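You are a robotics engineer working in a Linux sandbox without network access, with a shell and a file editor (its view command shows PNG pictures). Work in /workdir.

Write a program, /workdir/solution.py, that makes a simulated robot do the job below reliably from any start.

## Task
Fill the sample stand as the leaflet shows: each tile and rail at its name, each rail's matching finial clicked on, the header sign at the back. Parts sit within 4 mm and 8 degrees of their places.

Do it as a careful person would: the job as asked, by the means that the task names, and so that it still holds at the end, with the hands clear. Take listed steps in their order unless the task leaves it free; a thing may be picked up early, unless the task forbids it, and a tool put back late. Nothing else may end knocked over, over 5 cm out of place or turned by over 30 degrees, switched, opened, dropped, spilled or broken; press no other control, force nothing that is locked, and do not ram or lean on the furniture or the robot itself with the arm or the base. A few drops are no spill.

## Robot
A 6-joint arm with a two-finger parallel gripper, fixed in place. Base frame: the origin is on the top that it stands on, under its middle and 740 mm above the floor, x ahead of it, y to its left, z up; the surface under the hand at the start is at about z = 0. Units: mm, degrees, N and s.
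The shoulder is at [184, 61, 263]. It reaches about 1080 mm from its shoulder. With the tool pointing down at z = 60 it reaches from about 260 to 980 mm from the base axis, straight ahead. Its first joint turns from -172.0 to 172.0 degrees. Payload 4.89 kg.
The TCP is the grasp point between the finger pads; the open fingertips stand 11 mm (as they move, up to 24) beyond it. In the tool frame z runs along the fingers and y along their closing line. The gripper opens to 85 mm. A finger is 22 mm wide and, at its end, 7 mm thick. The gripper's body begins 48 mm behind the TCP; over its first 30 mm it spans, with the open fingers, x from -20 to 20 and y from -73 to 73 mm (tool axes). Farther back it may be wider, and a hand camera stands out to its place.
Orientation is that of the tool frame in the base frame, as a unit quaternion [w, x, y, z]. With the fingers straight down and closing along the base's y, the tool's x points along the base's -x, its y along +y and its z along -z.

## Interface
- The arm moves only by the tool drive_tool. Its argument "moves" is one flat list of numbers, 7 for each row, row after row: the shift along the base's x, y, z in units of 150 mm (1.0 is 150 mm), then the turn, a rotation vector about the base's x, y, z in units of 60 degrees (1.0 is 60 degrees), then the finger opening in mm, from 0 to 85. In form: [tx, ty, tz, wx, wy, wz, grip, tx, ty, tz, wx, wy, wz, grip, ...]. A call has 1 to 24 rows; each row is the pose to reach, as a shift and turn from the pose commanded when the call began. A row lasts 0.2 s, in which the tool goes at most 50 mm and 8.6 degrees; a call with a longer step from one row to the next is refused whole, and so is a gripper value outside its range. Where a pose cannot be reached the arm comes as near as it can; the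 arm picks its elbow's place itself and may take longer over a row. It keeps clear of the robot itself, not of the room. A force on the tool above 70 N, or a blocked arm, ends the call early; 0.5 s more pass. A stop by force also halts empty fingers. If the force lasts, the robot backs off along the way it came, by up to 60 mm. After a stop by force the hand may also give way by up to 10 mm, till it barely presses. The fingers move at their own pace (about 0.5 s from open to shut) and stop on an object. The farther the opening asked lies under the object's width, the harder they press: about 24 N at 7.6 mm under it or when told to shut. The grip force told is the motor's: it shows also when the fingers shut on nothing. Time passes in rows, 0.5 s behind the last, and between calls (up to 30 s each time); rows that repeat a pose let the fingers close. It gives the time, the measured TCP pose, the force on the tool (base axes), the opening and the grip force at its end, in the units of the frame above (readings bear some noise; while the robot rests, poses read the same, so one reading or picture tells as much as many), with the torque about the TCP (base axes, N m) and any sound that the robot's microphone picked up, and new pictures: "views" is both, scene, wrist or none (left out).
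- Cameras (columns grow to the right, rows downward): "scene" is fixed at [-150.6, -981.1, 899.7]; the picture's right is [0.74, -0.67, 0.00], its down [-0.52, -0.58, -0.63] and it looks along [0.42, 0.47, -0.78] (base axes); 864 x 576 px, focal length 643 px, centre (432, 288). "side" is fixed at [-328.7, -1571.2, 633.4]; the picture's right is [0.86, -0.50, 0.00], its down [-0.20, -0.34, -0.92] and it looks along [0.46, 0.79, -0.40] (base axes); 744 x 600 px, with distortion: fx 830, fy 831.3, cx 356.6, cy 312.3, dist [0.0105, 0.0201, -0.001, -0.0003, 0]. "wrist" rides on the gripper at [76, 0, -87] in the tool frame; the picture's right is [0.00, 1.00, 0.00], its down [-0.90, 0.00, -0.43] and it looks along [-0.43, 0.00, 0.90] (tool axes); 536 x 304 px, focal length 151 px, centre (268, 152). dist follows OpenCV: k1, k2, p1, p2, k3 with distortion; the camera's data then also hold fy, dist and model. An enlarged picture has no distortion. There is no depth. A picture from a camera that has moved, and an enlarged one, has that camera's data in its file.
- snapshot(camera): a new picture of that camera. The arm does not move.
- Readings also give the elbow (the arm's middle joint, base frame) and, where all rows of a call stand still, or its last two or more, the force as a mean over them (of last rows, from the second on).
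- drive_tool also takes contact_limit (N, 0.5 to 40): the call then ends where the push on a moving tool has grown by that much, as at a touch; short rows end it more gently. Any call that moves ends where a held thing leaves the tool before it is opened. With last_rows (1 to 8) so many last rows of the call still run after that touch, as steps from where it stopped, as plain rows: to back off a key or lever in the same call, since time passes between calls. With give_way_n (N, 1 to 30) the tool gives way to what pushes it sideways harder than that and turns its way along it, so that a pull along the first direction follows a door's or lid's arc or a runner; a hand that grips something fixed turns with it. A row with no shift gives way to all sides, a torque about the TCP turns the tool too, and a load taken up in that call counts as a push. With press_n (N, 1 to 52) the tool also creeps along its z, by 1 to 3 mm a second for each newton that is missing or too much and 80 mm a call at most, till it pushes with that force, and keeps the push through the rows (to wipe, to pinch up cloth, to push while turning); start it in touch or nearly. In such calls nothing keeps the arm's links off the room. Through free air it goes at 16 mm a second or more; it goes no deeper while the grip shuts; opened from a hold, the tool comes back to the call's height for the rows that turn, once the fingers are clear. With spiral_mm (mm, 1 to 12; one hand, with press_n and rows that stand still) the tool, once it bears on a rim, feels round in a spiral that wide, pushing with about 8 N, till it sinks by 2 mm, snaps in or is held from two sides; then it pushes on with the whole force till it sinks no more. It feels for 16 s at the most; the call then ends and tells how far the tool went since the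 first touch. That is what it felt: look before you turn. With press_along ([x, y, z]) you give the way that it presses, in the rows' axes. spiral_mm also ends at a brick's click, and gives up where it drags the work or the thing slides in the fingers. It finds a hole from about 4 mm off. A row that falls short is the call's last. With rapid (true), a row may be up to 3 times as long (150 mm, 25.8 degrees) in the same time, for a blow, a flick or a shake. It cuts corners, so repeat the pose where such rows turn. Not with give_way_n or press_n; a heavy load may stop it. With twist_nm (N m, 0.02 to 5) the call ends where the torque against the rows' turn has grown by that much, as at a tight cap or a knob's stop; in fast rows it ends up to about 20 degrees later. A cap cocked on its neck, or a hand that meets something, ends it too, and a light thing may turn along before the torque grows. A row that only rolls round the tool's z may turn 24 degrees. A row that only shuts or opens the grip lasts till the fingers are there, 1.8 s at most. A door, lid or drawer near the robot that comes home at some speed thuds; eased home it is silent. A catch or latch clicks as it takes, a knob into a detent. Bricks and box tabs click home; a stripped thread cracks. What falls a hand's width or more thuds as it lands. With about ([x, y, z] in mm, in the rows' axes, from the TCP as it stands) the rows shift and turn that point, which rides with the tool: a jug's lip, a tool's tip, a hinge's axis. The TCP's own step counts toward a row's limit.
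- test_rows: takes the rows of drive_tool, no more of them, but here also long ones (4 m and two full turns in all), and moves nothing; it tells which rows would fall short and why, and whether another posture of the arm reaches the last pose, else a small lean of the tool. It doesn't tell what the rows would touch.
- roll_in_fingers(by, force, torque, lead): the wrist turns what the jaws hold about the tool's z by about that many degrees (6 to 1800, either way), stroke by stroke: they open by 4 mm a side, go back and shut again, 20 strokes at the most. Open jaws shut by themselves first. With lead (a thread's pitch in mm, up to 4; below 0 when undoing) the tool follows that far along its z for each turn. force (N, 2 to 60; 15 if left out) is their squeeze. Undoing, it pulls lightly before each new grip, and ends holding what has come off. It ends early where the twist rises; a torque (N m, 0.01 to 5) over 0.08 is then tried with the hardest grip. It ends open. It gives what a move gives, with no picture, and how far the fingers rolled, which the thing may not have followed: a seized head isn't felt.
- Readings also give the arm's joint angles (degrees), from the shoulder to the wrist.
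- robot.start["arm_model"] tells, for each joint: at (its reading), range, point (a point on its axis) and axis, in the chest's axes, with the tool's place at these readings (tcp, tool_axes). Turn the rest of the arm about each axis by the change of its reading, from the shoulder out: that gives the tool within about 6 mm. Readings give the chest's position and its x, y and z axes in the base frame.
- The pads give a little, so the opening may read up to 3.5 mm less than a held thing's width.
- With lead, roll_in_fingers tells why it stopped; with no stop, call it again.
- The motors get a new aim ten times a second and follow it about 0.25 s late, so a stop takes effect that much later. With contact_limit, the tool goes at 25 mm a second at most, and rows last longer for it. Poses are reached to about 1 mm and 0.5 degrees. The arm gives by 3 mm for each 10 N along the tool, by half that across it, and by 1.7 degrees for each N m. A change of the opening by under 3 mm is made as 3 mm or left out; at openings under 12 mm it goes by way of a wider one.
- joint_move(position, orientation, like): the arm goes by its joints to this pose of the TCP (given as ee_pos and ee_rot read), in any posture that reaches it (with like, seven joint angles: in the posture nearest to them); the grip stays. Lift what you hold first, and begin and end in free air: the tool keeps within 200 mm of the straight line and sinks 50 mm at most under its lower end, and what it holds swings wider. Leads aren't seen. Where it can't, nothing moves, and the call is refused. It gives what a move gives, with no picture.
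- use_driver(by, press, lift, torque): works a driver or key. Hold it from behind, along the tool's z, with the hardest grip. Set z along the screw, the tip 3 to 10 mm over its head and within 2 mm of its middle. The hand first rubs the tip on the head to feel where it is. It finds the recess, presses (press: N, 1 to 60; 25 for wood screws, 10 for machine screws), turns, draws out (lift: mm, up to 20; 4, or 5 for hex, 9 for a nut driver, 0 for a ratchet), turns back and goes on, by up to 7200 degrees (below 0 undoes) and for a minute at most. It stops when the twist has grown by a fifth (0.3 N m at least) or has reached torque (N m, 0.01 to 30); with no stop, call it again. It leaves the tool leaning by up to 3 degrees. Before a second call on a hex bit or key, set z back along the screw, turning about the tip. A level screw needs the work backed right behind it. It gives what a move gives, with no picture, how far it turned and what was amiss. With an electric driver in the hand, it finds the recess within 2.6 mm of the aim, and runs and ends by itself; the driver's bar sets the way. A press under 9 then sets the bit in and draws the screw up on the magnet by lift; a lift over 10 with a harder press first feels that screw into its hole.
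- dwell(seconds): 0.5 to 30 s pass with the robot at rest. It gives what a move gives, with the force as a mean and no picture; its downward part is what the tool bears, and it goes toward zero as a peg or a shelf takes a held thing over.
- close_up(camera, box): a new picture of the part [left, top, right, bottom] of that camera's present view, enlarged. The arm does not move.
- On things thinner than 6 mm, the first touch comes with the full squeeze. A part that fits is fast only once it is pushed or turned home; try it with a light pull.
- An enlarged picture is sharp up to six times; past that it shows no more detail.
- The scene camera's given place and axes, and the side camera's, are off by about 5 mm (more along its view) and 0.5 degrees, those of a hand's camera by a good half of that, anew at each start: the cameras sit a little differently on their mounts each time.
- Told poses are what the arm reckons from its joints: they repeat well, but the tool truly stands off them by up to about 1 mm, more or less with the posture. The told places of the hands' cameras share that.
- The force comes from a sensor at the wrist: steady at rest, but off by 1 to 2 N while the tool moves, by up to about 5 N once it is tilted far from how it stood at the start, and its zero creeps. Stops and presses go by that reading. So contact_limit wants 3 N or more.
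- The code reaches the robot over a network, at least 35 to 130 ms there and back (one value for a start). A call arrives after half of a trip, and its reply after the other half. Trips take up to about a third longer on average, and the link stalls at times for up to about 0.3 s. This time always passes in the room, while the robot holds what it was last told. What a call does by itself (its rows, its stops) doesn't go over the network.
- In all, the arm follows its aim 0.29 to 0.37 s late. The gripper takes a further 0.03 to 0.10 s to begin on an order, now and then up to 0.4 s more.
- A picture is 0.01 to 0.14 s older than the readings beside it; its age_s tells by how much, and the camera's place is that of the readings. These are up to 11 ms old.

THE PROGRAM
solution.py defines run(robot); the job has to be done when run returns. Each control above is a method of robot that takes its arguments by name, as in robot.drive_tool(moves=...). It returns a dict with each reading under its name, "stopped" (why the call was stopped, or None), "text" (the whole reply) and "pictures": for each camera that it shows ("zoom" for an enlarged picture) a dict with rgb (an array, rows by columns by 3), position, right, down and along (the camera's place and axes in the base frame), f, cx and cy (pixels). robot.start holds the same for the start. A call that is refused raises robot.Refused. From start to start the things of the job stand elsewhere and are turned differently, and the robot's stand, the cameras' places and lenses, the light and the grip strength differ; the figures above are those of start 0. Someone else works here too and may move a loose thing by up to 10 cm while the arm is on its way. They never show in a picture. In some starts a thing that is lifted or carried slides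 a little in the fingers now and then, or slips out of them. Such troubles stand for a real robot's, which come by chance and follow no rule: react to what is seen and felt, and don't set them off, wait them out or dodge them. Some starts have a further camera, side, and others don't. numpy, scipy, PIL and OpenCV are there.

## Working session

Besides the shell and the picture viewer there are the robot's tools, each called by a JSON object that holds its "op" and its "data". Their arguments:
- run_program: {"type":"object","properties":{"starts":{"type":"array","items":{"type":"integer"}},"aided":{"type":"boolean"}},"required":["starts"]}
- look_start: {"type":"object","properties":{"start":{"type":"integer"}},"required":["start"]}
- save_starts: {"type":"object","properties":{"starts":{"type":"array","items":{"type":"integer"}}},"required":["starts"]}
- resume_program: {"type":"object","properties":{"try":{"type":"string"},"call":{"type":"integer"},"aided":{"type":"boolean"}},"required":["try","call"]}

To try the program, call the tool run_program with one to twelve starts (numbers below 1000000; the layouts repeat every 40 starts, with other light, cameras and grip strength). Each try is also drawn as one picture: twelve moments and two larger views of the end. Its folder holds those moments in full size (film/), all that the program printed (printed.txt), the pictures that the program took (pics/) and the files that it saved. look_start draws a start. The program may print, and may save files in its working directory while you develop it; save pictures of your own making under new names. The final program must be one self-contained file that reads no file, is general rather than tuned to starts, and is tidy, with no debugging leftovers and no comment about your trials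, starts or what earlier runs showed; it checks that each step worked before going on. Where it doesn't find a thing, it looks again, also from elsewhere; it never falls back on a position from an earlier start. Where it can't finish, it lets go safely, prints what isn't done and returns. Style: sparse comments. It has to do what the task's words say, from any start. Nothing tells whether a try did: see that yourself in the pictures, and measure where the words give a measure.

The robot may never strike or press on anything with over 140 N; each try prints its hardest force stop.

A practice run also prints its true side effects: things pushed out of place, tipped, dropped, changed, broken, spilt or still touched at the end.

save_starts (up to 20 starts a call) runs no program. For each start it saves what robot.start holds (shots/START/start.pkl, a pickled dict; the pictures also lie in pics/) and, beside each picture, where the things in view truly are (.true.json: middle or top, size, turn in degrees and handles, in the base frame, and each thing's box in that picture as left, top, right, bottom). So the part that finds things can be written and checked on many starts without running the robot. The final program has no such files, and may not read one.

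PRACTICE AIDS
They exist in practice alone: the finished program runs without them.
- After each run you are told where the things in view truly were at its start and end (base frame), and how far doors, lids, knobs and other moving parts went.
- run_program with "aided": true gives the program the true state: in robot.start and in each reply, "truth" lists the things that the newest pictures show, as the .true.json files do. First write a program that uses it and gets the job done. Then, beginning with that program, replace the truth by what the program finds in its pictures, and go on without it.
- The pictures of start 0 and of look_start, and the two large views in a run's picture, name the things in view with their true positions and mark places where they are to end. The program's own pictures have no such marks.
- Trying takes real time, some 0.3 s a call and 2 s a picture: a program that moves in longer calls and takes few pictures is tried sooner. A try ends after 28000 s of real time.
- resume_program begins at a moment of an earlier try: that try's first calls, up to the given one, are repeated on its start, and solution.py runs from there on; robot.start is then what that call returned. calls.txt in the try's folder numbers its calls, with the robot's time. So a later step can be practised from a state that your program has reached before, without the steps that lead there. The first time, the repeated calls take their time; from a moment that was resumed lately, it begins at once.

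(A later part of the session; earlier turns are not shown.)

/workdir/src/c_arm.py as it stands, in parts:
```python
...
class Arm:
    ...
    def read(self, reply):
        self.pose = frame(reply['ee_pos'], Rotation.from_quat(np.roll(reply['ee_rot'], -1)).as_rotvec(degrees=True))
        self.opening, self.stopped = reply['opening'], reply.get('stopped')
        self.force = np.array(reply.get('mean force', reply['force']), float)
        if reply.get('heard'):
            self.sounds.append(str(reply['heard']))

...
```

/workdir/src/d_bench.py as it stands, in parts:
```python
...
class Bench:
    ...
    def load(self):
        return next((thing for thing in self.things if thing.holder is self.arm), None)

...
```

```bash
cd /workdir; cat src/d_bench.py
```

```text
# ---------------------------------------------------------------- finding things

def cheapest(options, surcharge):
    """The values of (cost, value) options in the order of cost plus surcharge(value); None rules one out."""
    queue = [(cost, index, False) for index, (cost, _) in enumerate(options)]
    heapq.heapify(queue)
    while queue:
        cost, index, known = heapq.heappop(queue)
        if known:
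            yield options[index][1]
        elif (extra := surcharge(options[index][1])) is not None:
            heapq.heappush(queue, (cost + extra, index, True))


def square(centre, half):
    return centre + grid([-half, half], [-half, half], [0])


class Bench:
    """What stands where, how to find it, and how to get about between it."""

    def __init__(self, robot):
        self.arm = Arm(robot)
        self.things = [Thing('robot', ROBOT, np.eye(4))]
        self.stand = Thing('stand', STAND)
        self.floor = 265
        self.white = np.zeros(3)

    @property
    def load(self):
        return next((thing for thing in self.things if thing.holder is self.arm), None)

    def room(self, poses, opening, load=None, ignore=()):
        """The clearance of the hand and its load, given as shape and pose in the hand, at these poses."""
        points = hand_skin(round(opening))
        if load:
            points = np.vstack([points, apply(load[1], skin(load[0].solids))])
        others = [thing for thing in self.things if thing not in ignore and thing.holder is not self.arm]
        return min(clearance(apply(pose, points), others) for pose in poses)

    def way_to(self, goal):
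        """The lowest clear path to the goal that the arm can follow, or None."""
        start, part = self.arm.aim, self.load
        load = part and (part.shape, part.local)
        opening = self.arm.opening if part else self.arm.grip
        ends = min(self.room([start, goal], opening, load), 8)
        if abs(roll_of(goal)) > 168 or self.room([goal], opening, load) < 1:
            return None
        for height in (0, 110, 140, 170, 200, 240, 290, 350):
            path = route(start, goal, height)
            across = path[:1] + subdivide(path[:-1], 25, 12)
            legs = subdivide([start, path[0]], 25, 12) + subdivide(path[-2:], 25, 12)
            if (min(pose[2, 3] for pose in across) > self.floor and self.room(across, opening, load) > 18
                    and self.room(legs, opening, load) > ends - 2):
                return path if self.arm.reaches(path) else None
        return None

    def follow(self, path):
        if not self.arm.move(path, step=28 if self.load else 42):
            raise Trouble(f'the arm stopped on its way: {self.arm.stopped}')

    def go_to_any(self, goals):
        for goal in itertools.islice(goals, 40):
            if path := self.way_to(goal):
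                return self.follow(path)
        raise Trouble('no clear way leads there')

    def overlook(self, point, distance, heading, slope=15):
        """Bring the hand camera to look down on the point, about along the heading and slope degrees off plumb."""
        options = []
        for turn, lean, further, steeper in itertools.product(
                range(-180, 180, 20), (0, -15, -30, 15, 30), (0, 60, 130), (0, 15, -15)):
            pose = hand((0, 0, 0), heading + turn, lean)
            tilt = np.radians(np.clip(slope + steeper, 0, 42))
            sight = pose[:3, :3] @ (-np.sin(tilt), 0, np.cos(tilt))
            pose[:3, 3] = point - (distance + further) * sight - (pose @ self.arm.lens)[:3, 3]
            if pose[2, 3] > self.floor and abs(roll_of(pose)) < 165:
                options.append((strain(pose) + abs(turn) / 2 + further / 3 + abs(steeper), pose))

        def hidden(pose):
            eye = (pose @ self.arm.lens)[:3, 3]
            points = np.array([point + 30 * unit(eye - point)])
            for thing in self.things:
                back = inv(thing.pose)
                if thing is not self.load and shaded(apply(back, points), apply(back, eye), thing.shape.solids)[0]:
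                    return 150
            return 0

        self.go_to_any(cheapest(options, hidden))

    def confirm(self, block, views, centre, radius):
        """Whether the views show the block near the centre; if so it joins the things."""
        others = [thing for thing in self.things if thing is not block]
        near = [thing for thing in others if isinstance(thing.shape, Block) or thing.holder is block]
        taken = [thing for thing in others if isinstance(thing.shape, Block) and thing.shape is not LEAFLET]
        turns = (0, 180) if block.shape in (TILE_BOARD, RAIL_BOARD) else (0,)
        trials = []
        for pose, turn, view in itertools.product(spot(block.shape, views, centre, radius, 4, taken), turns, views):
            block.pose = pose @ flat(0, 0, turn)
            fit(block, [view], [8, 8, 1, .3, .3, 3], near, jumps=2)
            trials.append((coverage(block, view, near), view.mount.name, block.pose))
        for _, camera, block.pose in sorted(trials, key=lambda trial: -trial[0])[:4]:
            view = self.arm.look(block.corners, camera, 25)
            fit(block, [view], [3, 3, 1, .3, .3, 1.5], others, jumps=2)
            if coverage(block, view, others) > .6:
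                self.things = others + [block]
                return True
        return False

    def locate(self, blocks, places, radius):
        """Search for the blocks from above each place in turn. Gives those that were not found."""
        for centre, heading in places:
            self.overlook(centre, 430, heading)
            views = [self.arm.look(square(centre, radius + 150), camera) for camera in self.arm.cameras]
            blocks = [block for block in blocks if not self.confirm(block, views, centre, radius)]
            if not blocks:
                break
        return blocks

    def around(self, centre, heading):
        """Places to look from: the centre, then a ring about it."""
        yield centre, heading
        yield centre, heading + 180
        for turn in range(0, 360, 90):
            yield apply(flat(*centre[:2], heading + turn), (0, 250, 0)), heading

    def find_stand(self):
        views = [self.arm.view(picture, name) for name, picture in self.arm.cameras.items()]
        guesses = [(pose[:3, 3], yaw_of(pose) + 90) for pose in spot(STAND, views, ARM_AXIS, 1000, 3, self.things)]
        sweep = [(apply(flat(*ARM_AXIS, turn), (550, 0, 0)), turn) for turn in (0, -40, 40, -80, 80)]
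        if self.locate([self.stand], guesses, 120) and self.locate([self.stand], sweep, 350):
            raise Trouble('the stand is not to be found')
        self.aim_scene()

    def aim_scene(self):
        """Calibrate the scene camera on the stand."""
        view = self.arm.look(self.stand.corners, 'scene', 60)
        view.mount.pose, former = np.eye(4), view.mount.pose
        if fit(self.stand, [view], np.zeros(6), self.things, mount_spread=[5, 5, 8, .5, .5, .5], jumps=2) < .5:
            view.mount.pose = former

    def calibrate(self):
        """Look at the stand from all sides, and fit both cameras' mounts to it."""
        stand, views = self.stand, []
        for turn, distance in ((90, 300), (180, 240), (0, 240), (270, 300)):
            self.overlook(apply(stand.pose, (0, 0, 45)), distance, yaw_of(stand.pose) + turn)
            views.append(self.arm.look(stand.corners))
            if fit(stand, views[-1:], [4, 4, 3, .5, .5, 1], self.things, jumps=2) < .55:
                return False
        stand.pose = flat(*stand.pose[:2, 3], yaw_of(stand.pose))
        if fit(stand, views, [3, 3, .7, .12, .12, 1], self.things, mount_spread=[3, 3, 3, .35, .35, .35], jumps=2) < .7:
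            return False
        self.aim_scene()
        paper = apply(stand.pose, STAND.patches[(STAND.patches[:, 3:] == PAPER).all(1), :3])
        seen = np.vstack([tones(view.sample(view.project(paper)))[view.sees(paper)] for view in views])
        self.white = np.median(seen[seen[:, 0] >= np.median(seen[:, 0])], 0) - tones(PAPER)
        return True

    def name_parts(self, parts, views, palette, kind):
        """Give each part the name whose colour fits it best."""
        found = [colour(part, views, self.things) for part in parts]
        if any(tone is None for tone in found):
            return False
        found, wanted = np.array(found), tones(list(palette.values()))
        costs = norm((found - found.mean(0))[:, None] - (wanted - wanted.mean(0))) ** 2
        for row, column in zip(*linear_sum_assignment(costs)):
            parts[row].name = f'{list(palette)[column]} {kind}'
        return True

    def take_stock(self, board, parts, palette, kind):
        """Check that the board holds these parts, and tell them apart."""
        self.things += parts
        for turn in (90, 270, 45, 135):
            self.overlook(apply(board.pose, (0, 0, 40)), 280, yaw_of(board.pose) + turn, 22)
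            view = self.arm.look(np.vstack([thing.corners for thing in parts + [board]]))
            if fit(board, [view], [4, 4, 1, .15, .15, 1.5], self.things, jumps=2) < .5:
                self.relocate(board)
            elif (all(fit(part, [view], [.7, .7, .3, .7, .7, .3], self.things) > .4 for part in parts)
                  and self.name_parts([part for part in parts if part.shape is not SIGN], [view], palette, kind)):
                return
        raise Trouble(f'the {board.name} does not hold all its parts')

    def relocate(self, block):
        pose = block.pose
        if self.locate([block], self.around(pose[:3, 3], yaw_of(pose) + 90), 160):
            block.pose = pose
            raise Trouble(f'the {block.name} is not to be found')

    def survey(self):
        self.find_stand()
        centre, heading = self.stand.pose[:3, 3], yaw_of(self.stand.pose) + 90
        boards = Thing('tile board', TILE_BOARD), Thing('rail board', RAIL_BOARD)
        for block in self.locate([*boards, Thing('leaflet', LEAFLET)], self.around(centre, heading), 520):
            if block in boards:
                raise Trouble(f'the {block.name} is not to be found')
        tiles = [Thing('tile', TILE, frame(berth), boards[0]) for berth in TILE_BERTHS]
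        sign = Thing('header sign', SIGN, frame(SIGN_BERTH), boards[0])
        rails = [Thing('rail', RAIL, frame(berth), boards[1]) for berth in RAIL_BERTHS]
        self.floor = 125
        for _ in range(3):
            if self.calibrate():
                break
            self.relocate(self.stand)
        else:
            raise Trouble('the cameras do not agree on the stand')
        self.take_stock(boards[0], tiles + [sign], ENAMELS, 'tile')
        self.take_stock(boards[1], rails, METALS, 'rail')
        self.floor = 65

    def resting(self, spots):
        """The lowest heights at which a finial's ball has room at these spots."""
        points = np.c_[spots, np.full(len(spots), 16.)]
        crowded = np.ones(len(points), bool)
        for _ in range(22):
            crowded[crowded] = np.min([gap(apply(inv(thing.pose), points[crowded]), thing.shape.solids)
                                       for thing in self.things if thing.shape in HOLDERS], 0) < 11.6
            points[crowded, 2] += 4.5
        return points[~crowded]

    def scan(self, centre, half, heading):
        """Whatever looks like a loose finial round the centre, from two sides; the likeliest first."""
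        views = []
        for turn in (0, 120):
            self.overlook(centre, 200 + half, heading + turn)
            views.append(self.arm.look(square(centre, .8 * half)))
        steps = np.arange(-half, half, 2.5)
        points = self.resting(centre[:2] + grid(steps, steps))
        for thing in self.things:
            if thing.shape not in HOLDERS:
                points = points[gap(apply(inv(thing.pose), points), thing.shape.solids) > 8]
        seen = [view.sees(points, self.things) for view in views]
        scores = sum(roundness(view, points, 13.5) * mask for view, mask in zip(views, seen)) / (sum(seen) + .3)
        found = []
        for point, score in peaks(points, scores, 12, 16):
            ball = Thing('ball', BALL, frame(point - BALL.middle))
            shown = fit(ball, views, [1.5, 1.5, 3, 0, 0, 0], self.things)
            tone = colour(ball, views, self.things)
            if score + shown > .6 and tone is not None:
                found.append((score, shown, tone - self.white, ball.middle))
        return sorted(found, key=lambda item: -item[0] - item[1] / 2)

    def examine(self, point):
        """Look closely at a finial from two sides. Gives its pose and tones, or None if there is none."""
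        ball, views = Thing('ball', BALL, frame(point - BALL.middle)), []
        heading = yaw_of(self.arm.aim) + 180
        for turn in (0, -90 if roll_of(self.arm.aim) < 0 else 90):
            self.overlook(ball.middle, 170, heading + turn, 33)
            views.append(self.arm.look(ball.middle, margin=32))
            if fit(ball, views, [3, 3, 3, 0, 0, 0], self.things, jumps=2) < .45:
                return None
        finial, trials = Thing('finial', FINIAL), []
        leans = [(0, 0, 0)] + [apply(flat(0, 0, turn), (tilt, 0, 0)) for tilt in (30, 58, 86) for turn in range(0, 360, 30)]
        for lean in leans:
            finial.pose = frame(ball.middle, lean) @ frame(-FINIAL.middle)
            doubt = 10 if any(lean) else .3
            fit(finial, views, [.3, .3, .3, doubt, doubt, 0], self.things)
            shown = hits(finial, views, self.things)
            trials.append((shown.sum() - 1.1 * (~shown).sum() + (0 if any(lean) else 6), finial.pose))
        return max(trials, key=lambda trial: trial[0])[1], colour(ball, views, self.things) - self.white

    def find_finial(self, name, centres):
        wanted = tones(list(METALS.values()))[:, 1:]

        def metal(tone):
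            return list(METALS)[np.argmin(norm(wanted - tone[1:]))] + ' finial'

        for centre, half in centres:
            found = self.scan(centre, half, yaw_of(self.stand.pose) + 90)
            for score, shown, tone, point in found:
                if shown > .5 and metal(tone) != name and not self.named(metal(tone)):
                    self.things.append(Thing(metal(tone), FINIAL, frame(point - FINIAL.middle)))
            for score, shown, tone, point in found:
                if metal(tone) == name and (seen := self.examine(point)) and metal(seen[1]) == name:
                    self.things.append(Thing(name, FINIAL, seen[0]))
                    return self.things[-1]
        raise Trouble(f'the {name} is not to be found')

    def named(self, name):
        return next((thing for thing in self.things if thing.name == name), None)
```

```bash
cd /workdir; cat src/e_job.py; cat dev/hooks.py dev/build.sh dev/lib.py dev/show.py dev/odd.py
```

```text
# ---------------------------------------------------------------- handling

def levelled(part):
    """The part's pose; a round one is spun about its axis until its y lies level."""
    pose = part.pose
    if isinstance(part.shape, Plate):
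        return pose
    return pose @ flat(0, 0, np.degrees(np.arctan2(-pose[2, 1], -pose[2, 0])) if pose[2, 2] < .99 else 0)


def crowding(room):
    """A cost for passing close by something; None where there is no room."""
    return None if room < -2.5 else 6 * max(0, 6 - room) + 100 * (room < .8)


class Job(Bench):
    def __init__(self, robot):
        super().__init__(robot)
        self.homes = {}

    def seat(self, part):
        holder, place = self.homes[part.name]
        return self.named(holder).pose @ frame(place)

    def placings(self, part, held, width):
        """Spins of the seat with which the hand has room to put the part there, the best first."""
        spins = {SIGN: [0], TILE: [0, 180]}.get(part.shape, range(0, 360, 15))
        seat, rise = self.seat(part), frame((0, 0, DEPTH[part.shape] + 20))
        options = []
        for spin in spins:
            tool = seat @ flat(0, 0, spin) @ inv(held)
            if abs(roll_of(tool)) < 165:
                options.append((strain(tool) + (20 if spin and part.shape is TILE else 0), spin))

        def surcharge(spin):
            tools = [seat @ lift @ flat(0, 0, spin) @ inv(held) for lift in (np.eye(4), rise)]
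            return crowding(self.room(tools + [backed(tools[0], 30)], width + 8, ignore=[part]))

        return cheapest(options, surcharge)

    def grasps(self, part):
        """Ways to take the part: its pose in the hand, the width held and the opening; the best first."""
        shape, pose = part.shape, levelled(part)
        part.pose = pose
        plate = isinstance(shape, Plate)
        options = []
        for spin, slant, bite, spare in itertools.product(
                range(0, 360, 90 if plate else 15), (0, 15, -15, 30, -30, 45, -45), (10, 6, 3), (14, 7)):
            width = shape.width if plate and spin % 180 else shape.thickness
            if width + spare > 85:
                continue
            held = inv(backed(hand((0, 0, PINCH[shape]), spin, slant), fingertip(width) - bite))
            tool = pose @ inv(held)
            if norm(lean_of(tool)) < 56 and abs(roll_of(tool)) < 165:
                cost = strain(tool) + abs(slant) + 4 * (10 - bite) + 60 * abs(tool[2, 1]) + 60 * (width > 30)
                options.append((cost, (held, width, width + spare)))

        def surcharge(option):
            held, width, opening = option
            tool = pose @ inv(held)
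            return crowding(min(self.room([tool, backed(tool, 20), backed(tool, 40)], opening),
                                self.room([tool], width, ignore=[part])))

        return cheapest(options, surcharge)

    def fetch(self, part):
        arm = self.arm
        for held, width, opening in itertools.islice(self.grasps(part), 40):
            tool = part.pose @ inv(held)
            arm.grip = opening
            if next(self.placings(part, held, width), None) is not None and (path := self.way_to(backed(tool, 40))):
                if arm.reaches(path + [tool]):
                    break
        else:
            raise Trouble('there is no way to take it')
        self.follow(path)
        view = arm.look(part.corners)
        spread = [1.5, 1.5, .5, .1, .1, 0] if part.shape is FINIAL else [.6, 1, .3, .7, .3, .4]
        if fit(part, [view], spread, self.things) < .5:
            raise Trouble('it is not where it was')
        tool = part.pose @ inv(held)
        arrived = arm.move([backed(tool, 25), tool], touch=6)
        if arrived:
            arm.set_grip(0)
        if not arrived or not -4 < arm.opening - width < 2:
            arm.set_grip(opening)
            arm.move([backed(arm.aim, 45)])
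            raise Trouble('the fingers did not get hold of it')
        rise = DEPTH[part.shape] + 20
        part.holder, part.local = arm, held
        self.follow([raised(arm.aim, rise)])

    def sight(self, part):
        """Measure the held part and its seat in the same pictures."""
        arm, seat = self.arm, self.seat(part)
        points = np.vstack([part.corners, apply(seat, square(np.array([0, 0, DEPTH[part.shape]]), 30))])
        views = [arm.look(points), arm.look(points, 'scene', 30)]
        if fit(self.stand, views[:1], [1, 1, .4, .1, .1, .3], self.things) < .5:
            raise Trouble('the stand is not where it was')
        if fit(self.stand, views[1:], np.zeros(6), self.things, mount_spread=[1, 1, 1, .1, .1, .1]) < .55:
            views.pop()
        if part.shape is FINIAL:
            rail = self.named(self.homes[part.name][0])
            fit(rail, views, [.2, .2, .2, .7, .7, 0], self.things, rail.pose @ frame((0, 0, 12)))
        axes = arm.pose @ frame(apply(part.local, (0, 0, PINCH[part.shape])))
        spread = np.array([1.5, .4, 2, .5, 2, .5])
        first = part.local
        if fit(part, views, spread, self.things, axes) < .6:
            part.local = first
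            if fit(part, views, spread * [4, 1, 4, 2, 4, 2], self.things, axes, jumps=2) < .5:
                raise Trouble('it is not to be seen in the hand')

    def height_of(self, part):
        return (inv(self.seat(part)) @ part.pose)[2, 3]

    def insert(self, part):
        arm, depth = self.arm, DEPTH[part.shape]

        def tool_at(height):
            return self.seat(part) @ flat(0, 0, spin, height) @ inv(part.local)

        for spin in itertools.islice(self.placings(part, part.local, arm.opening), 20):
            if (path := self.way_to(tool_at(depth + 22))) and arm.reaches(path + [tool_at(0)]):
                break
        else:
            raise Trouble('there is no way to its place')
        self.follow(path)
        for _ in range(5):
            self.sight(part)
            change = inv(arm.pose) @ tool_at(depth + 22)
            if norm(change[:3, 3]) > 3 or norm(turn_of(change)) > 2.5:
                self.follow([tool_at(depth + 22)])
                self.sight(part)
            heard = len(arm.sounds)
            arm.move([tool_at(depth + 8), tool_at(-5)], touch=5)
            if depth - 6 < self.height_of(part) < depth + 2 and self.load:
                arm.feel(-self.seat(part)[:3, 2])
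            if self.height_of(part) < depth - 6 and (part.shape is not FINIAL or self.click(part, heard)):
                return
            self.follow([tool_at(depth + 22)])
        raise Trouble('it does not go in')

    def click(self, part, heard):
        """Press the finial down until it is heard to snap."""
        arm, down = self.arm, -self.seat(part)[:3, 2]
        start = arm.aim
        for push in range(7, 24, 3):
            if len(arm.sounds) > heard or norm(arm.force) > 36:
                break
            arm.move([frame(push * down) @ start], step=3)
        arm.move([start])
        return len(arm.sounds) > heard

    def release(self, part):
        arm = self.arm
        part.attach(self.named(self.homes[part.name][0]))
        arm.set_grip(arm.opening + 10)
        self.follow([backed(arm.aim, 40)])

    def is_seated(self, part, views):
        seat = self.seat(part)
        change = inv(seat) @ part.pose
        part.pose = seat @ flat(0, 0, yaw_of(change))
        spread = [.5, .5, 1.5, 1.5, 1.5, .4 if isinstance(part.shape, Plate) else 0]
        shown = fit(part, views, spread, self.things, part.pose @ frame((0, 0, DEPTH[part.shape] / 2)))
        return shown > .5 and abs(self.height_of(part)) < 2.5

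    def mount(self, name):
        part = self.named(name)
        for _ in range(4):
            try:
                if name.endswith('finial'):
                    centres = [(self.named('rail board').pose[:3, 3], 260)] * 2
                    if part:
                        self.things.remove(part)
                        centres.insert(0, (part.middle * [1, 1, 0], 140))
                    part = self.find_finial(name, centres)
                self.fetch(part)
                self.insert(part)
                self.release(part)
                if self.is_seated(part, [self.arm.look(part.corners)]):
                    return
                raise Trouble('it does not sit in its place')
            except Trouble as trouble:
                print(f'{name}: {trouble}')
                if self.load:
                    raise
        raise Trouble(f'the {name} is not in its place')

    def do(self):
        self.survey()
        self.homes['header sign'] = 'stand', SIGN_SEAT
        self.homes.update({f'{name} tile': ('stand', seat) for name, seat in zip(ENAMELS, TILE_SEATS)})
        self.homes.update({f'{name} rail': ('stand', seat) for name, seat in zip(METALS, RAIL_SEATS)})
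        self.homes.update({f'{name} finial': (f'{name} rail', FINIAL_SEAT) for name in METALS})
        for name in self.homes:
            self.mount(name)
        self.overlook(apply(self.stand.pose, (0, 0, 60)), 330, yaw_of(self.stand.pose) + 90, 30)
        self.arm.look(self.stand.corners, margin=50)


def run(robot):
    try:
        Job(robot).do()
    except Trouble as trouble:
        print('Not done:', trouble)


# ======== development hooks
import pickle, time, traceback, sys
np.set_printoptions(precision=2, suppress=True, linewidth=170)
LOG, T0 = [], time.time()
STATE = {}
def _desc(p): return f'{p[:3,3]} yaw {yaw_of(p):.1f} up {np.degrees(np.arcsin(p[:2,2]))}'
def say(*a): print(f"[{STATE.get('clock',0):.0f}]", *a)
_fit = fit
def fit(thing, views, spread, others=(), axes=None, mount_spread=None, jumps=1):
    before, mb = thing.pose, views[0].mount.pose
    s = _fit(thing, views, spread, others, axes, mount_spread, jumps)
    caller = sys._getframe(1).f_code.co_name
    if not (thing.name == 'finial') and not (caller == 'confirm' and spread[0] == 8) and caller != 'scan':
        d = inv(before) @ thing.pose
        m = f' mount {views[0].mount.pose[:3,3]} {turn_of(views[0].mount.pose)}' if mount_spread is not None else ''
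        say(f' fit {caller} {thing.name} v{[v.index for v in views]} {s:.2f} d{d[:3,3]} {turn_of(d)}{m}')
        for v in views:
            LOG[v.index]['fits'].append((thing.name, [k for k, x in globals().items() if x is thing.shape][0], thing.pose, v.mount.pose))
    return s
_view = Arm.view
def view(self, picture, camera):
    v = _view(self, picture, camera); v.index = len(LOG)
    job = STATE.get('job')
    LOG.append(dict(picture={k: picture[k] for k in ('f', 'cx', 'cy')}, jpg=cv2.imencode('.png', np.asarray(picture['rgb']))[1], told=v.told, mount=v.mount.pose, tool=v.tool, opening=v.opening, camera=camera, fits=[], who=sys._getframe(2).f_code.co_name,
        things=[(t.name, [k for k, x in globals().items() if x is t.shape][0], t.pose) for t in job.things] if job else [], clock=STATE.get('clock'), truth=STATE.get('truth')))
    return v
Arm.view = view
_read = Arm.read
def read(self, reply):
    _read(self, reply); STATE['clock'] = reply.get('clock', 0); STATE['text'] = ' | '.join(l for l in reply.get('text','').splitlines() if l.split(':')[0] not in ('clock','ee_pos','ee_rot','force','moment','opening','finger_force','joint angles','elbow','chest position','chest axes'))[:400]; STATE['truth'] = reply.get('truth') or STATE.get('truth'); STATE['q'] = reply.get('joint angles')
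    if self.stopped: say('  stop:', self.stopped[:110], self.pose[:3, 3], 'F', self.force, 'o', self.opening)
    if reply.get('heard'): say('  HEARD', reply['heard'], 'F', self.force)
Arm.read = read
_reaches = Arm.reaches
def reaches(self, path):
    r = _reaches(self, path)
    if not r: say('  unreachable', path[-1][:3, 3], lean_of(path[-1]), round(roll_of(path[-1])))
    return r
Arm.reaches = reaches
def _wrap(cls, name, show=None):
    f = getattr(cls, name)
    def g(self, *a, **k):
        r = f(self, *a, **k)
        if show: show(self, r, *a, **k)
        return r
    setattr(cls, name, g)
_wrap(Bench, 'confirm', lambda s, r, b, *a: say('located', b.name, r, _desc(b.pose)))
_wrap(Arm, 'feel', lambda s, r, d: say('FEEL', s.pose[:3, 3], s.force, STATE['text']))
_wrap(Bench, 'calibrate', lambda s, r: say('calibrated', r, _desc(s.stand.pose), 'white', s.white))
_wrap(Bench, 'name_parts', lambda s, r, parts, views, *a: say('named', [f'{p.name} {p.local[:2, 3].round()} {colour(p, views, s.things) - s.white}' for p in parts] if r else r))
_wrap(Bench, 'scan', lambda s, r, *a: say('scan', *[f'\n     {x[0]:.2f} {x[1]:.2f} {x[2]} {x[3]}' for x in r]))
_wrap(Bench, 'examine', lambda s, r, *a: say('examine', r and (_desc(r[0]), r[1])))
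_wrap(Job, 'fetch', lambda s, r, p: say('fetched', p.name, 'o', s.arm.opening, 'lean', lean_of(s.arm.aim), 'roll', round(roll_of(s.arm.aim)), STATE['q'][-1]))
_wrap(Job, 'sight', lambda s, r, p: say('sight', p.name, 'in hand', p.local[:3, 3], np.degrees(p.local[:2, 2]), 'over seat', _desc(inv(s.seat(p)) @ p.pose)))
_wrap(Job, 'insert', lambda s, r, p: say('inserted', p.name, _desc(inv(s.seat(p)) @ p.pose), 'lean', lean_of(s.arm.aim), 'roll', round(roll_of(s.arm.aim))))
_wrap(Job, 'is_seated', lambda s, r, p, v: say('seated', p.name, r, _desc(inv(s.seat(p)) @ p.pose)))
_init = Job.__init__
def init(self, robot):
    _init(self, robot); STATE['job'] = self
Job.__init__ = init
_run = run
def run(robot):
    import io, contextlib
    out = io.StringIO()
    with contextlib.redirect_stdout(out):
        try:
            _run(robot)
        except Exception:
            print(traceback.format_exc())
        say('END real', round(time.time() - T0), 'cpu', round(time.process_time()))
    open('trace.txt', 'w').write(out.getvalue())
    pickle.dump(LOG, open('log.pkl', 'wb'))
    print('\n'.join(l[:200] for l in out.getvalue().splitlines() if not l.startswith(('[', '     ')) or 'END' in l))
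#!/bin/bash
cd /workdir; cat src/*.py > solution.py; [ "$1" = final ] || cat dev/hooks.py >> solution.py; python3 -c "import solution" && wc -l solution.py
import sys,pickle,json,glob,time
exec(''.join(open(f).read() for f in sorted(glob.glob('/workdir/src/*.py'))))
from PIL import Image
np.set_printoptions(precision=2,suppress=True,linewidth=160)
def overlay(view,things,scale=2,others=(),label=''):
    im=cv2.resize(np.clip(view.rgb,0,255).astype(np.uint8),None,fx=scale,fy=scale,interpolation=cv2.INTER_CUBIC)
    for t in things:
        tr=Trace(t.shape,t.pose,view,[o for o in others if o is not t and o.name!=t.name])
        if not len(tr.points): continue
        for p,h in zip(tr.pixels,tr.hits()):
            cv2.circle(im,tuple(int(v) for v in np.rint(((p+.5)*scale-.5)*16)),14,(0,255,0) if h else (255,0,0),-1,cv2.LINE_AA,4)
    cv2.putText(im,str(label),(5,18),0,.6,(255,255,0),2)
    return im
def mont(ims,name='/tmp/o.png',cols=2):
    H=max(i.shape[0] for i in ims);W=max(i.shape[1] for i in ims)
    M=np.zeros((H*((len(ims)+cols-1)//cols),W*cols,3),np.uint8)
    for k,i in enumerate(ims): M[(k//cols)*H:(k//cols)*H+i.shape[0],(k%cols)*W:(k%cols)*W+i.shape[1]]=i
    Image.fromarray(M).save(name)
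def desc(p): return f'{p[:3,3]} yaw {yaw_of(p):.2f} up {np.degrees(p[:2,2])}'
def load(run):
    return pickle.load(open(glob.glob(f'/workdir/runs/{int(run):03d}_*')[0]+'/log.pkl','rb'))
def getview(e):
    return View(dict(e['picture'],rgb=cv2.imdecode(e['jpg'],1)),e['told'],Thing(e['camera'],None,e['mount'].copy()),e['tool'],e['opening'])
def getthings(e): return [Thing(n,globals()[s],p) for n,s,p in e['things']]
exec(open('/workdir/dev/lib.py').read())
L=load(sys.argv[1]); ims=[]; width=int(sys.argv[2])
for i in map(int,sys.argv[3:]):
    e=L[i]; v=getview(e); fits={n:Thing(n,globals()[s],p) for n,s,p,m in e['fits']}
    if e['fits']: v.mount.pose=e['fits'][-1][3]
    others=[fits.get(t.name,t) for t in getthings(e)]
    ims.append(overlay(v,fits.values(),min(width/v.size[0],width*.6/v.size[1]),others,f"{i} {e['who']}"))
mont(ims,cols=max(1,1700//width))
import sys,re,glob,numpy as np
for d in sorted(glob.glob(f'/workdir/runs/{int(sys.argv[1]):03d}_*')):
    print('=====',d.split('/')[-1])
    for l in open(d+'/trace.txt'):
        l=l.rstrip(); show=False
        m=re.search(r'fit (\S+) (.*) v\[.*?\] ([\d.]+) d\[(.*?)\] \[(.*?)\]',l)
        if m:
            dd=np.array(m[4].split(),float); rr=np.array(m[5].split(),float); s=float(m[3])
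            if m[1]=='sight' and (s<.62 or abs(dd).max()>2.5 or abs(rr).max()>2): show=True
            if m[1] in('fetch','is_seated','calibrate','take_stock','<genexpr>','aim_scene') and s<.6: show=True
        elif 'FEEL' in l or 'located' in l and 'False' in l or 'left the tool' in l or 'calibrated False' in l: show=True
        if show: print(l[:int(sys.argv[2]) if len(sys.argv)>2 else 170])
```

View /workdir/start0/pics/000_scene.png

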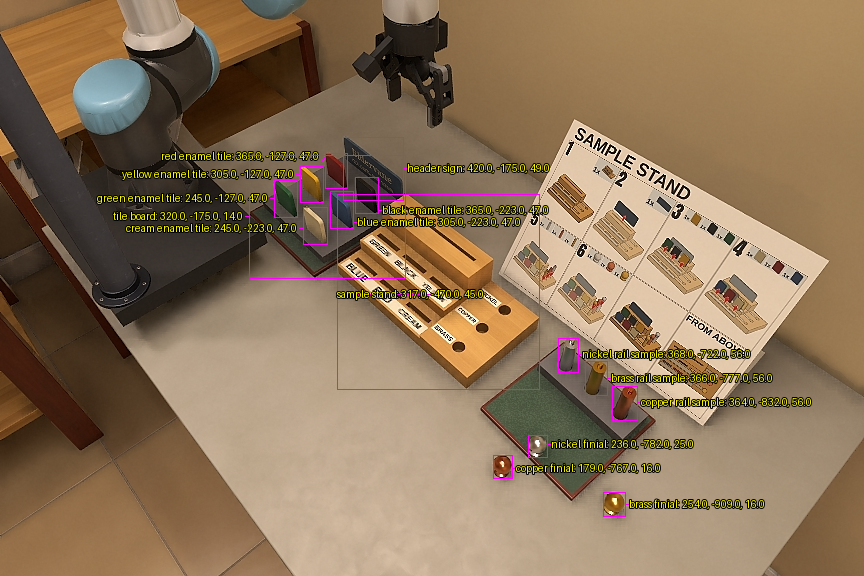

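```bash
cd /workdir; ls runs; ls runs/010_start40; grep -n "" runs/010_start40/trace.txt | tail -60 | cut -c1-190
```

```text
003_start0
004_start6
005_start6
006_start6
007_start6
008_start34
009_start6
010_start40
010_start41
010_start54
010_start65
010_start74
010_start75
calls.txt
film
film.png
log.pkl
pics
printed.txt
solution.py
trace.txt
392:[578]   unreachable [ 331.22 -908.89  252.6 ] [ 0. -0.  0.] -83
393:[578]   unreachable [ 161.27 -912.91  207.05] [ 0. -0.  0.] -93
394:[578]   unreachable [ 181.26 -912.44  230.01] [  0.36 -15.     0.  ] -97
395:[578]   unreachable [ 244.9  -903.73  241.01] [-0. -0.  0.] -48
396:[578]   unreachable [ 227.73 -911.34  298.97] [ 0. -0.  0.] -89
397:[578]   unreachable [ 305.98 -909.49  235.6 ] [-0.36 15.    0.  ] -80
398:[578]   unreachable [ 246.64 -917.58  241.01] [ 0. -0.  0.] -128
399:[600]   unreachable [ 260.58 -918.27  241.01] [ 0.  0. -0.] 153
400:[600]   unreachable [ 263.14 -915.5   241.01] [ 0.  0. -0.] 133
401:[611] scan 
402:     0.47 0.72 [2.5  0.63 1.63] [ 254.58 -909.05   18.31] 
403:     0.31 0.47 [2.57 0.13 0.14] [ 222.96 -860.88   23.09]
404:[611]   unreachable [ 263.53 -921.62   73.48] [ 0.  0. -0.] 153
405:[611]   unreachable [ 267.29 -917.8    73.48] [ 0.  0. -0.] 133
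406:[616]  fit examine ball v[100] 0.92 d[-0.73 -0.39  0.62] [0. 0. 0.]
407:[621]  fit examine ball v[100, 101] 0.90 d[ 0.26 -0.24  0.72] [-0. -0.  0.]
408:[621] examine ('[ 254.18 -909.72    1.19] yaw 0.0 up [-0.04  0.04]', array([2.44, 0.65, 1.71], dtype=float32))
409:[621]   unreachable [ 254.13 -909.68   73.33] [-0.04 -0.04  0.  ] 4
410:[621]   unreachable [ 254.13 -909.68   73.33] [-0.04 -0.04  0.  ] -11
411:[621]   unreachable [ 254.13 -909.68   73.33] [-0.04 -0.04  0.  ] 19
412:[621]   unreachable [ 254.13 -909.68   73.33] [-0.04 -0.04  0.  ] -26
413:[621]   unreachable [ 254.13 -909.68   73.33] [-0.04 -0.04  0.  ] 34
414:[621]   unreachable [ 254.13 -909.68   73.33] [-0.04 -0.04  0.  ] -41
415:[621]   unreachable [ 254.13 -909.68   73.33] [-0.04 -0.04  0.  ] 49
416:[621]   unreachable [ 254.13 -909.68   73.33] [-0.04 -0.04  0.  ] -56
417:[621]   unreachable [ 254.13 -909.68   73.33] [-0.04 -0.04  0.  ] 64
418:[621]   unreachable [ 254.13 -909.68   73.33] [-0.04 -0.04  0.  ] -71
419:[621]   unreachable [ 254.13 -909.68   73.33] [-0.04 -0.04  0.  ] 79
420:[621]   unreachable [ 254.13 -909.68   73.33] [-0.04 -0.04  0.  ] -86
421:[621]   unreachable [ 254.13 -909.68   73.33] [-0.04 -0.04  0.  ] 94
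422:[621]   unreachable [ 254.13 -909.68   73.33] [-0.04 -0.04  0.  ] -101
423:[621]   unreachable [ 254.13 -909.68   73.33] [-0.04 -0.04  0.  ] 109
424:[621]   unreachable [ 254.13 -909.68   73.33] [-0.04 -0.04  0.  ] -116
425:[621]   unreachable [ 254.13 -909.68   73.33] [-0.04 -0.04  0.  ] 124
426:[621]   unreachable [ 254.13 -909.68   73.33] [-0.04 -0.04  0.  ] -131
427:[621]   unreachable [ 254.13 -909.68   73.33] [-0.04 -0.04  0.  ] 139
428:[621]   unreachable [ 254.13 -909.68   73.33] [-0.04 -0.04  0.  ] -146
429:[621]   unreachable [ 254.13 -909.68   73.33] [-0.04 -0.04  0.  ] 154
430:[621]   unreachable [ 254.13 -909.68   73.33] [-0.04 -0.04  0.  ] -161
431:[621]   unreachable [ 254.13 -909.68   73.33] [-0.04 -0.04  0.  ] 4
432:[621]   unreachable [ 254.13 -909.68   73.33] [-0.04 -0.04  0.  ] -11
433:[621]   unreachable [ 254.13 -909.68   73.33] [-0.04 -0.04  0.  ] 19
434:[621]   unreachable [ 254.13 -909.68   77.33] [-0.04 -0.04  0.  ] 4
435:[621]   unreachable [ 254.13 -909.68   73.33] [-0.04 -0.04  0.  ] -26
436:[621]   unreachable [ 254.13 -909.68   77.33] [-0.04 -0.04  0.  ] -11
437:[621]   unreachable [ 254.13 -909.68   73.33] [-0.04 -0.04  0.  ] 34
438:[621]   unreachable [ 254.13 -909.68   77.33] [-0.04 -0.04  0.  ] 19
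439:[621]   unreachable [ 254.13 -909.68   73.33] [-0.04 -0.04  0.  ] -41
440:[621]   unreachable [ 254.13 -909.68   77.33] [-0.04 -0.04  0.  ] -26
441:[621]   unreachable [ 254.13 -909.68   73.33] [-0.04 -0.04  0.  ] 49
442:[621]   unreachable [ 254.13 -909.68   77.33] [-0.04 -0.04  0.  ] 34
443:[621]   unreachable [ 254.13 -909.68   73.33] [-0.04 -0.04  0.  ] -56
444:[621]   unreachable [ 254.13 -909.68   77.33] [-0.04 -0.04  0.  ] -41
445:[621]   unreachable [ 254.13 -909.68   73.33] [-0.04 -0.04  0.  ] 64
446:[621]   unreachable [ 254.13 -909.68   77.33] [-0.04 -0.04  0.  ] 49
447:[621]   unreachable [ 254.13 -909.68   73.33] [-0.04 -0.04  0.  ] -71
448:[621]   unreachable [ 254.13 -909.68   77.33] [-0.04 -0.04  0.  ] -56
449:brass finial: there is no way to take it
450:Not done: the brass finial is not in its place
451:[621] END real 418 cpu 117
```

```bash
cd /workdir; python3 -c "
import pickle,json
for n in (0,1,14):
    s=pickle.load(open(f'shots/{n}/start.pkl','rb'))
    print(json.dumps(s['arm_model']) if n<2 else '', s['ee_pos'], s['chest position'], s['chest axes'], s['joint angles'])
"; grep -h unreachable runs/010_*/trace.txt | awk '{$1="";print}' | sort | uniq | wc -l; tail -5 runs/010_start40/calls.txt | cut -c1-600
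```

```text
{"at": [-63.48, -1.34, 0.0, 111.35, 110.04, 89.97, -63.67], "range": [[-170.0, 170.0], [-95.0, 112.0], [0.0, 0.0], [2.0, 164.0], [-66.0, 273.0], [-170.0, 170.0], [-175.0, 175.0]], "point": [[60.0, 0.0, 0.0], [183.5, 61.6, 0.0], [183.5, 61.6, 0.0], [61.8, 12.0, 424.9], [226.3, -317.6, 290.8], [339.9, -260.9, 290.8], [384.6, -350.4, 190.9]], "axis": [[0.0, 0.0, 1.0], [0.8948, 0.4464, 0.0], [0.0, 0.0, 0.0], [0.8948, 0.4464, 0.0], [-0.8948, -0.4464, 0.0], [-0.4464, 0.8948, -0.0007], [0.0008, -0.0003, -1.0]], "slides": [false, false, false, false, false, false, false], "tcp": [384.8, -350.4, 48.8], "tool_axes": [[-1.0, -0.0032, -0.0008], [-0.0032, 1.0, -0.0003], [0.0008, -0.0003, -1.0]]} [384.9, -350.3, 311.9] [-0.0, -0.1, 263.0] [[1.0, 0.0004, 0.0], [-0.0004, 1.0, 0.0], [0.0, 0.0, 1.0]] [-63.5, -1.3, 0.0, 111.3, 110.0, 90.0, -63.7]
{"at": [-28.82, 11.61, 0.0, 90.61, 102.21, 89.93, -28.8], "range": [[-170.0, 170.0], [-95.0, 112.0], [0.0, 0.0], [2.0, 164.0], [-66.0, 273.0], [-170.0, 170.0], [-175.0, 175.0]], "point": [[60.0, 0.0, 0.0], [126.5, 120.9, 0.0], [126.5, 120.9, 0.0], [138.3, -35.1, 416.3], [473.9, -219.8, 333.4], [535.2, -108.5, 333.4], [622.8, -156.6, 233.4]], "axis": [[0.0, 0.0, 1.0], [0.4821, 0.8761, 0.0], [0.0, 0.0, 0.0], [0.4821, 0.8761, 0.0], [-0.4821, -0.8761, 0.0], [-0.8761, 0.4821, 0.0002], [0.0004, 0.0012, -1.0]], "slides": [false, false, false, false, false, false, false], "tcp": [622.9, -156.4, 91.3], "tool_axes": [[-1.0, 0.0004, -0.0004], [0.0004, 1.0, 0.0012], [0.0004, 0.0012, -1.0]]} [623.0, -156.4, 354.3] [-0.0, -0.0, 262.9] [[1.0, 0.0, 0.0], [0.0, 1.0, 0.0], [0.0, 0.0, 1.0]] [-28.8, 11.6, 0.0, 90.6, 102.2, 89.9, -28.8]
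 [545.8, -111.9, 293.0] [0.2, -0.0, 263.1] [[1.0, 0.0, 0.0], [0.0, 1.0, 0.0], [0.0, 0.0, 1.0]] [-28.6, 2.5, 0.0, 110.4, 112.9, 90.0, -28.5]
261
558 633.6 s test_rows
559 633.8 s test_rows
560 634.0 s test_rows
561 634.2 s test_rows
562 634.4 s test_rows
```

```bash
cd /workdir; grep -v unreachable runs/010_start54/trace.txt | tail -75 | cut -c1-200
```

```text
[358]  fit examine ball v[68, 69] 0.49 d[ 0.09  0.08 -0.32] [-0.  0. -0.]
[358] examine ('[ 297.37 -142.07   -8.54] yaw -0.0 up [-0.02 -0.  ]', array([2.6 , 0.35, 0.21], dtype=float32))
nickel finial: there is no way to take it
[386] scan 
     0.37 0.40 [2.67 0.3  0.14] [ 289.89 -145.36   16.08] 
     0.37 0.38 [2.21 1.44 0.88] [ 324.43 -281.46   18.85] 
     0.37 0.27 [2.21 1.45 1.05] [ 341.06 -276.62   39.83] 
     0.23 0.38 [2.26 1.28 0.81] [ 342.6  -278.47   14.23]
[391]  fit examine ball v[72] 0.67 d[4.12 1.28 3.04] [ 0. -0.  0.]
[396]  fit examine ball v[72, 73] 0.67 d[ 0.39 -0.27 -0.1 ] [ 0. -0.  0.]
[396] examine ('[ 294.44 -144.38    0.55] yaw 0.0 up [-0.02  0.04]', array([2.63, 0.35, 0.22], dtype=float32))
[412]  fit fetch nickel finial v[74] 0.84 d[-0.05  0.24 -0.12] [-0. -0.  0.]
[418] fetched nickel finial o 26.6 lean [12.94  7.52 -0.  ] roll -1 -0.3
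[423]  fit sight stand v[75] 0.73 d[-0.35 -0.02  0.18] [-0.   -0.03 -0.02]
[423]  fit sight stand v[76] 0.91 d[ 0. -0. -0.] [0. 0. 0.] mount [5.56 2.9  4.08] [ 0.15  0.07 -0.33]
[423]  fit sight nickel rail v[75, 76] 0.87 d[ 0.06 -0.1   0.01] [ 0.03  0.08 -0.  ]
[423]  fit sight nickel finial v[75, 76] 0.79 d[ 0.42 -0.22 -0.1 ] [-0.13 -0.02 -0.  ]
[423] sight nickel finial in hand [-5.2   0.26 31.5 ] [14.95  0.05] over seat [-0.13  1.22 31.64] yaw 165.0 up [ 0.09 -0.21]
[426]   stop: stopped in row 11: the force on the tool changed by as much as was asked; the commanded pose now lies on the r [ 406.3 -356.8  123.1] F [-1.3  0.5  2.3] o 26.6
[428]   HEARD snap F [-1.4  1.2 18.3]
[429] inserted nickel finial [0.04 0.93 0.23] yaw 165.0 up [ 0.1  -0.43] lean [12.63  7.17 -0.  ] roll -1
[432]  fit is_seated nickel finial v[77] 0.74 d[0.01 0.13 1.15] [-0.19  0.14 -0.  ]
[432] seated nickel finial True [-0.04 -0.13  1.15] yaw 165.0 up [-0.19 -0.15]
[442] scan 
     0.33 0.39 [2.28 1.39 0.82] [ 336.32 -286.46   14.32] 
     0.24 0.50 [2.82 0.32 0.18] [ 445.64 -353.56   49.57] 
     0.26 0.45 [2.43 1.24 0.77] [ 341.98 -285.39   34.7 ] 
     0.33 0.27 [ 2.42  0.19 -0.04] [ 229.36 -367.36   43.53] 
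     0.33 0.27 [ 2.41  0.19 -0.04] [ 283.77 -367.82   42.94] 
     0.28 0.33 [3.13 0.2  0.09] [ 470.69 -227.01   48.04]
[448]  fit examine ball v[80] 0.73 d[4.73 0.29 5.72] [ 0.  0. -0.]
[453]  fit examine ball v[80, 81] 0.70 d[ 0.56  0.1  -0.61] [ 0. -0. -0.]
[453] examine ('[ 326.72 -287.15    8.42] yaw 0.2 up [53.09  3.36]', array([2.33, 1.39, 0.94], dtype=float32))
[467]  fit fetch copper finial v[82] 0.69 d[-0.68  0.04  0.18] [ 0.  0. -0.]
[470]   stop: stopped in row 7: the force on the tool changed by as much as was asked; the commanded pose now lies on the ro [ 346.6 -285.9   57.9] F [-0.2  1.3  1.7] o 33.1
copper finial: the fingers did not get hold of it
[484] scan 
     0.37 0.66 [2.47 1.39 0.92] [ 341.93 -286.49   18.28] 
     0.43 0.34 [2.36 1.41 0.94] [ 342.3  -282.83   32.01] 
     0.35 0.42 [3.16 0.15 0.09] [ 474.37 -225.51   44.4 ] 
     0.38 0.24 [ 2.28  0.2  -0.05] [ 286.11 -365.21   44.46] 
     0.34 0.32 [2.26 1.46 0.88] [ 323.73 -285.59   22.54] 
     0.29 0.33 [3.06 0.15 0.15] [ 424.78 -241.38   44.02] 
     0.24 0.40 [3.09 0.23 0.13] [ 470.1  -272.77   70.36]
[489]  fit examine ball v[85] 0.69 d[-0.92  0.29  1.81] [ 0. -0. -0.]
[494]  fit examine ball v[85, 86] 0.71 d[ 0.54  0.14 -0.51] [ 0.  0. -0.]
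[494] examine ('[ 326.55 -287.01    8.7 ] yaw 0.2 up [53.54  2.9 ]', array([2.34, 1.38, 0.93], dtype=float32))
[511]  fit fetch copper finial v[87] 0.67 d[-0.84 -0.22  0.03] [-0. -0. -0.]
[513]   stop: stopped in row 6: the force on the tool changed by as much as was asked; the commanded pose now lies on the ro [ 346.4 -286.4   58. ] F [0.7 0.2 1.6] o 33.5
copper finial: the fingers did not get hold of it
[528] scan 
     0.39 0.60 [2.4  1.41 0.92] [ 342.23 -286.68   17.48] 
     0.34 0.40 [3.09 0.2  0.1 ] [ 474.61 -225.62   45.42] 
     0.35 0.35 [2.25 1.4  0.92] [ 342.27 -279.95   36.2 ] 
     0.33 0.28 [2.15 1.4  0.85] [ 323.75 -284.37   22.12] 
     0.26 0.37 [2.9  0.51 0.44] [ 450.07 -238.21   41.39]
[533]  fit examine ball v[90] 0.69 d[-1.34  0.35  2.97] [ 0. -0. -0.]
[538]  fit examine ball v[90, 91] 0.71 d[ 0.74  0.22 -0.85] [0. 0. 0.]
[538] examine ('[ 326.68 -287.06    8.68] yaw 0.2 up [53.42  2.9 ]', array([2.35, 1.39, 0.94], dtype=float32))
[553]  fit fetch copper finial v[92] 0.65 d[-0.78  0.03  0.16] [-0. -0. -0.]
[555]   stop: stopped in row 6: the force on the tool changed by as much as was asked; the commanded pose now lies on the ro [ 346.8 -286.1   58.1] F [0.5 0.2 1.2] o 33.5
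copper finial: the fingers did not get hold of it
[570] scan 
     0.36 0.58 [2.43 1.39 0.94] [ 342.08 -286.35   17.48] 
     0.42 0.37 [2.33 1.43 0.98] [ 342.36 -283.31   31.51] 
     0.35 0.45 [2.15 1.45 0.86] [ 325.09 -282.26   19.48] 
     0.34 0.48 [3.12 0.2  0.1 ] [ 474.4  -225.44   44.76]
[575]  fit examine ball v[95] 0.69 d[-1.22  0.07  2.68] [ 0. -0. -0.]
[580]  fit examine ball v[95, 96] 0.61 d[ 0.79  0.17 -0.44] [ 0.  0. -0.]
[580] examine ('[ 326.38 -287.09    9.35] yaw 0.1 up [55.66  3.12]', array([2.36, 1.38, 0.94], dtype=float32))
[596]  fit fetch copper finial v[97] 0.68 d[ 0.8  -0.18 -0.16] [-0.  0.  0.]
[598]   stop: stopped in row 6: the force on the tool changed by as much as was asked; the commanded pose now lies on the ro [ 348.9 -286.    57.5] F [-0.1  1.4  2.2] o 41.0
copper finial: the fingers did not get hold of it
Not done: the copper finial is not in its place
[600] END real 396 cpu 129
```

```bash
cd /workdir; python3 - <<'E'
import re
s=open('dev/lib.py').read()
s=s.replace("""    return pickle.load(open(glob.glob(f'/workdir/runs/{int(run):03d}_*')[0]+'/log.pkl','rb'))""","""    return pickle.load(open(folder(run)+'/log.pkl','rb'))
def folder(run):
    run=str(run)
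    if ':' in run:
        a,b=run.split(':'); return f'/workdir/runs/{int(a):03d}_start{b}'
    return glob.glob(f'/workdir/runs/{int(run):03d}_*')[0]""")
open('dev/lib.py','w').write(s)
E
python3 dev/show.py 10:54 800 80 81 82 78; grep -i -E "finial|board|stand" runs/010_start54/printed.txt | head -20; python3 - <<'E'
exec(open('/workdir/dev/lib.py').read())
L=load('10:54')
for t in L[82]['truth']: print(t)
print(L[82]['tool'], L[82]['opening'])
E
```

```text
nickel finial: there is no way to take it
copper finial: the fingers did not get hold of it
copper finial: the fingers did not get hold of it
copper finial: the fingers did not get hold of it
copper finial: the fingers did not get hold of it
Not done: the copper finial is not in its place
{'name': 'sample stand', 'centre': [520.0, -300.0, 45.0], 'size': [330.0, 170.0, 90.0], 'yaw': -180.0, 'tilt': 0, 'foot_top_z': [0.0, 90.0]}
{'name': 'blue enamel tile', 'centre': [645.0, -249.0, 46.0], 'size': [54.0, 8.0, 72.0], 'yaw': -180.0, 'tilt': 0, 'foot_top_z': [10.0, 82.0]}
{'name': 'red enamel tile', 'centre': [575.0, -250.0, 46.0], 'size': [54.0, 8.0, 72.0], 'yaw': -180.0, 'tilt': 0, 'foot_top_z': [10.0, 82.0]}
{'name': 'cream enamel tile', 'centre': [505.0, -249.0, 46.0], 'size': [54.0, 8.0, 72.0], 'yaw': -180.0, 'tilt': 0, 'foot_top_z': [10.0, 82.0]}
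{'name': 'green enamel tile', 'centre': [645.0, -304.0, 70.0], 'size': [54.0, 8.0, 72.0], 'yaw': 180.0, 'tilt': 0, 'foot_top_z': [34.0, 106.0]}
{'name': 'black enamel tile', 'centre': [575.0, -304.0, 70.0], 'size': [54.0, 8.0, 72.0], 'yaw': 180.0, 'tilt': 0, 'foot_top_z': [34.0, 106.0]}
{'name': 'yellow enamel tile', 'centre': [505.0, -304.0, 70.0], 'size': [54.0, 8.0, 72.0], 'yaw': -180.0, 'tilt': 0, 'foot_top_z': [34.0, 106.0]}
{'name': 'header sign', 'centre': [575.0, -358.0, 112.0], 'size': [180.0, 5.0, 75.0], 'yaw': -180.0, 'tilt': 3, 'foot_top_z': [74.0, 149.0]}
{'name': 'brass rail sample', 'centre': [405.0, -246.0, 55.0], 'size': [20.0, 20.0, 90.0], 'yaw': -150.0, 'tilt': 0, 'foot_top_z': [10.0, 100.0]}
{'name': 'copper rail sample', 'centre': [405.0, -300.0, 55.0], 'size': [20.0, 20.0, 90.0], 'yaw': -150.0, 'tilt': 0, 'foot_top_z': [10.0, 100.0]}
{'name': 'nickel rail sample', 'centre': [405.0, -354.0, 55.0], 'size': [20.0, 20.0, 90.0], 'yaw': -162.0, 'tilt': 0, 'foot_top_z': [10.0, 100.0]}
{'name': 'brass finial', 'centre': [32.0, -387.0, 16.0], 'size': [27.0, 27.0, 32.0], 'yaw': -166.0, 'tilt': 0, 'foot_top_z': [0.0, 32.0]}
{'name': 'copper finial', 'centre': [339.0, -287.0, 18.0], 'size': [27.0, 27.0, 32.0], 'yaw': 80.0, 'tilt': 55, 'foot_top_z': [-6.0, 41.0]}
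{'name': 'nickel finial', 'centre': [405.0, -354.0, 106.0], 'size': [27.0, 27.0, 32.0], 'yaw': 120.0, 'tilt': 0, 'foot_top_z': [90.0, 122.0]}
{'name': 'rail board', 'centre': [230.0, -320.0, 15.0], 'size': [190.0, 190.0, 29.0], 'yaw': -180.0, 'tilt': 0, 'foot_top_z': [0.0, 29.0]}
{'name': 'stand leaflet', 'centre': [289.0, -554.0, 133.0], 'size': [420.0, 193.0, 265.0], 'yaw': 174.0, 'tilt': 0, 'foot_top_z': [0.0, 265.0]}
[[  -0.99   -0.07   -0.15  349.2 ]
 [  -0.07    1.     -0.01 -285.6 ]
 [   0.15   -0.     -0.99   72.8 ]
 [   0.      0.      0.      1.  ]] 33.5
```

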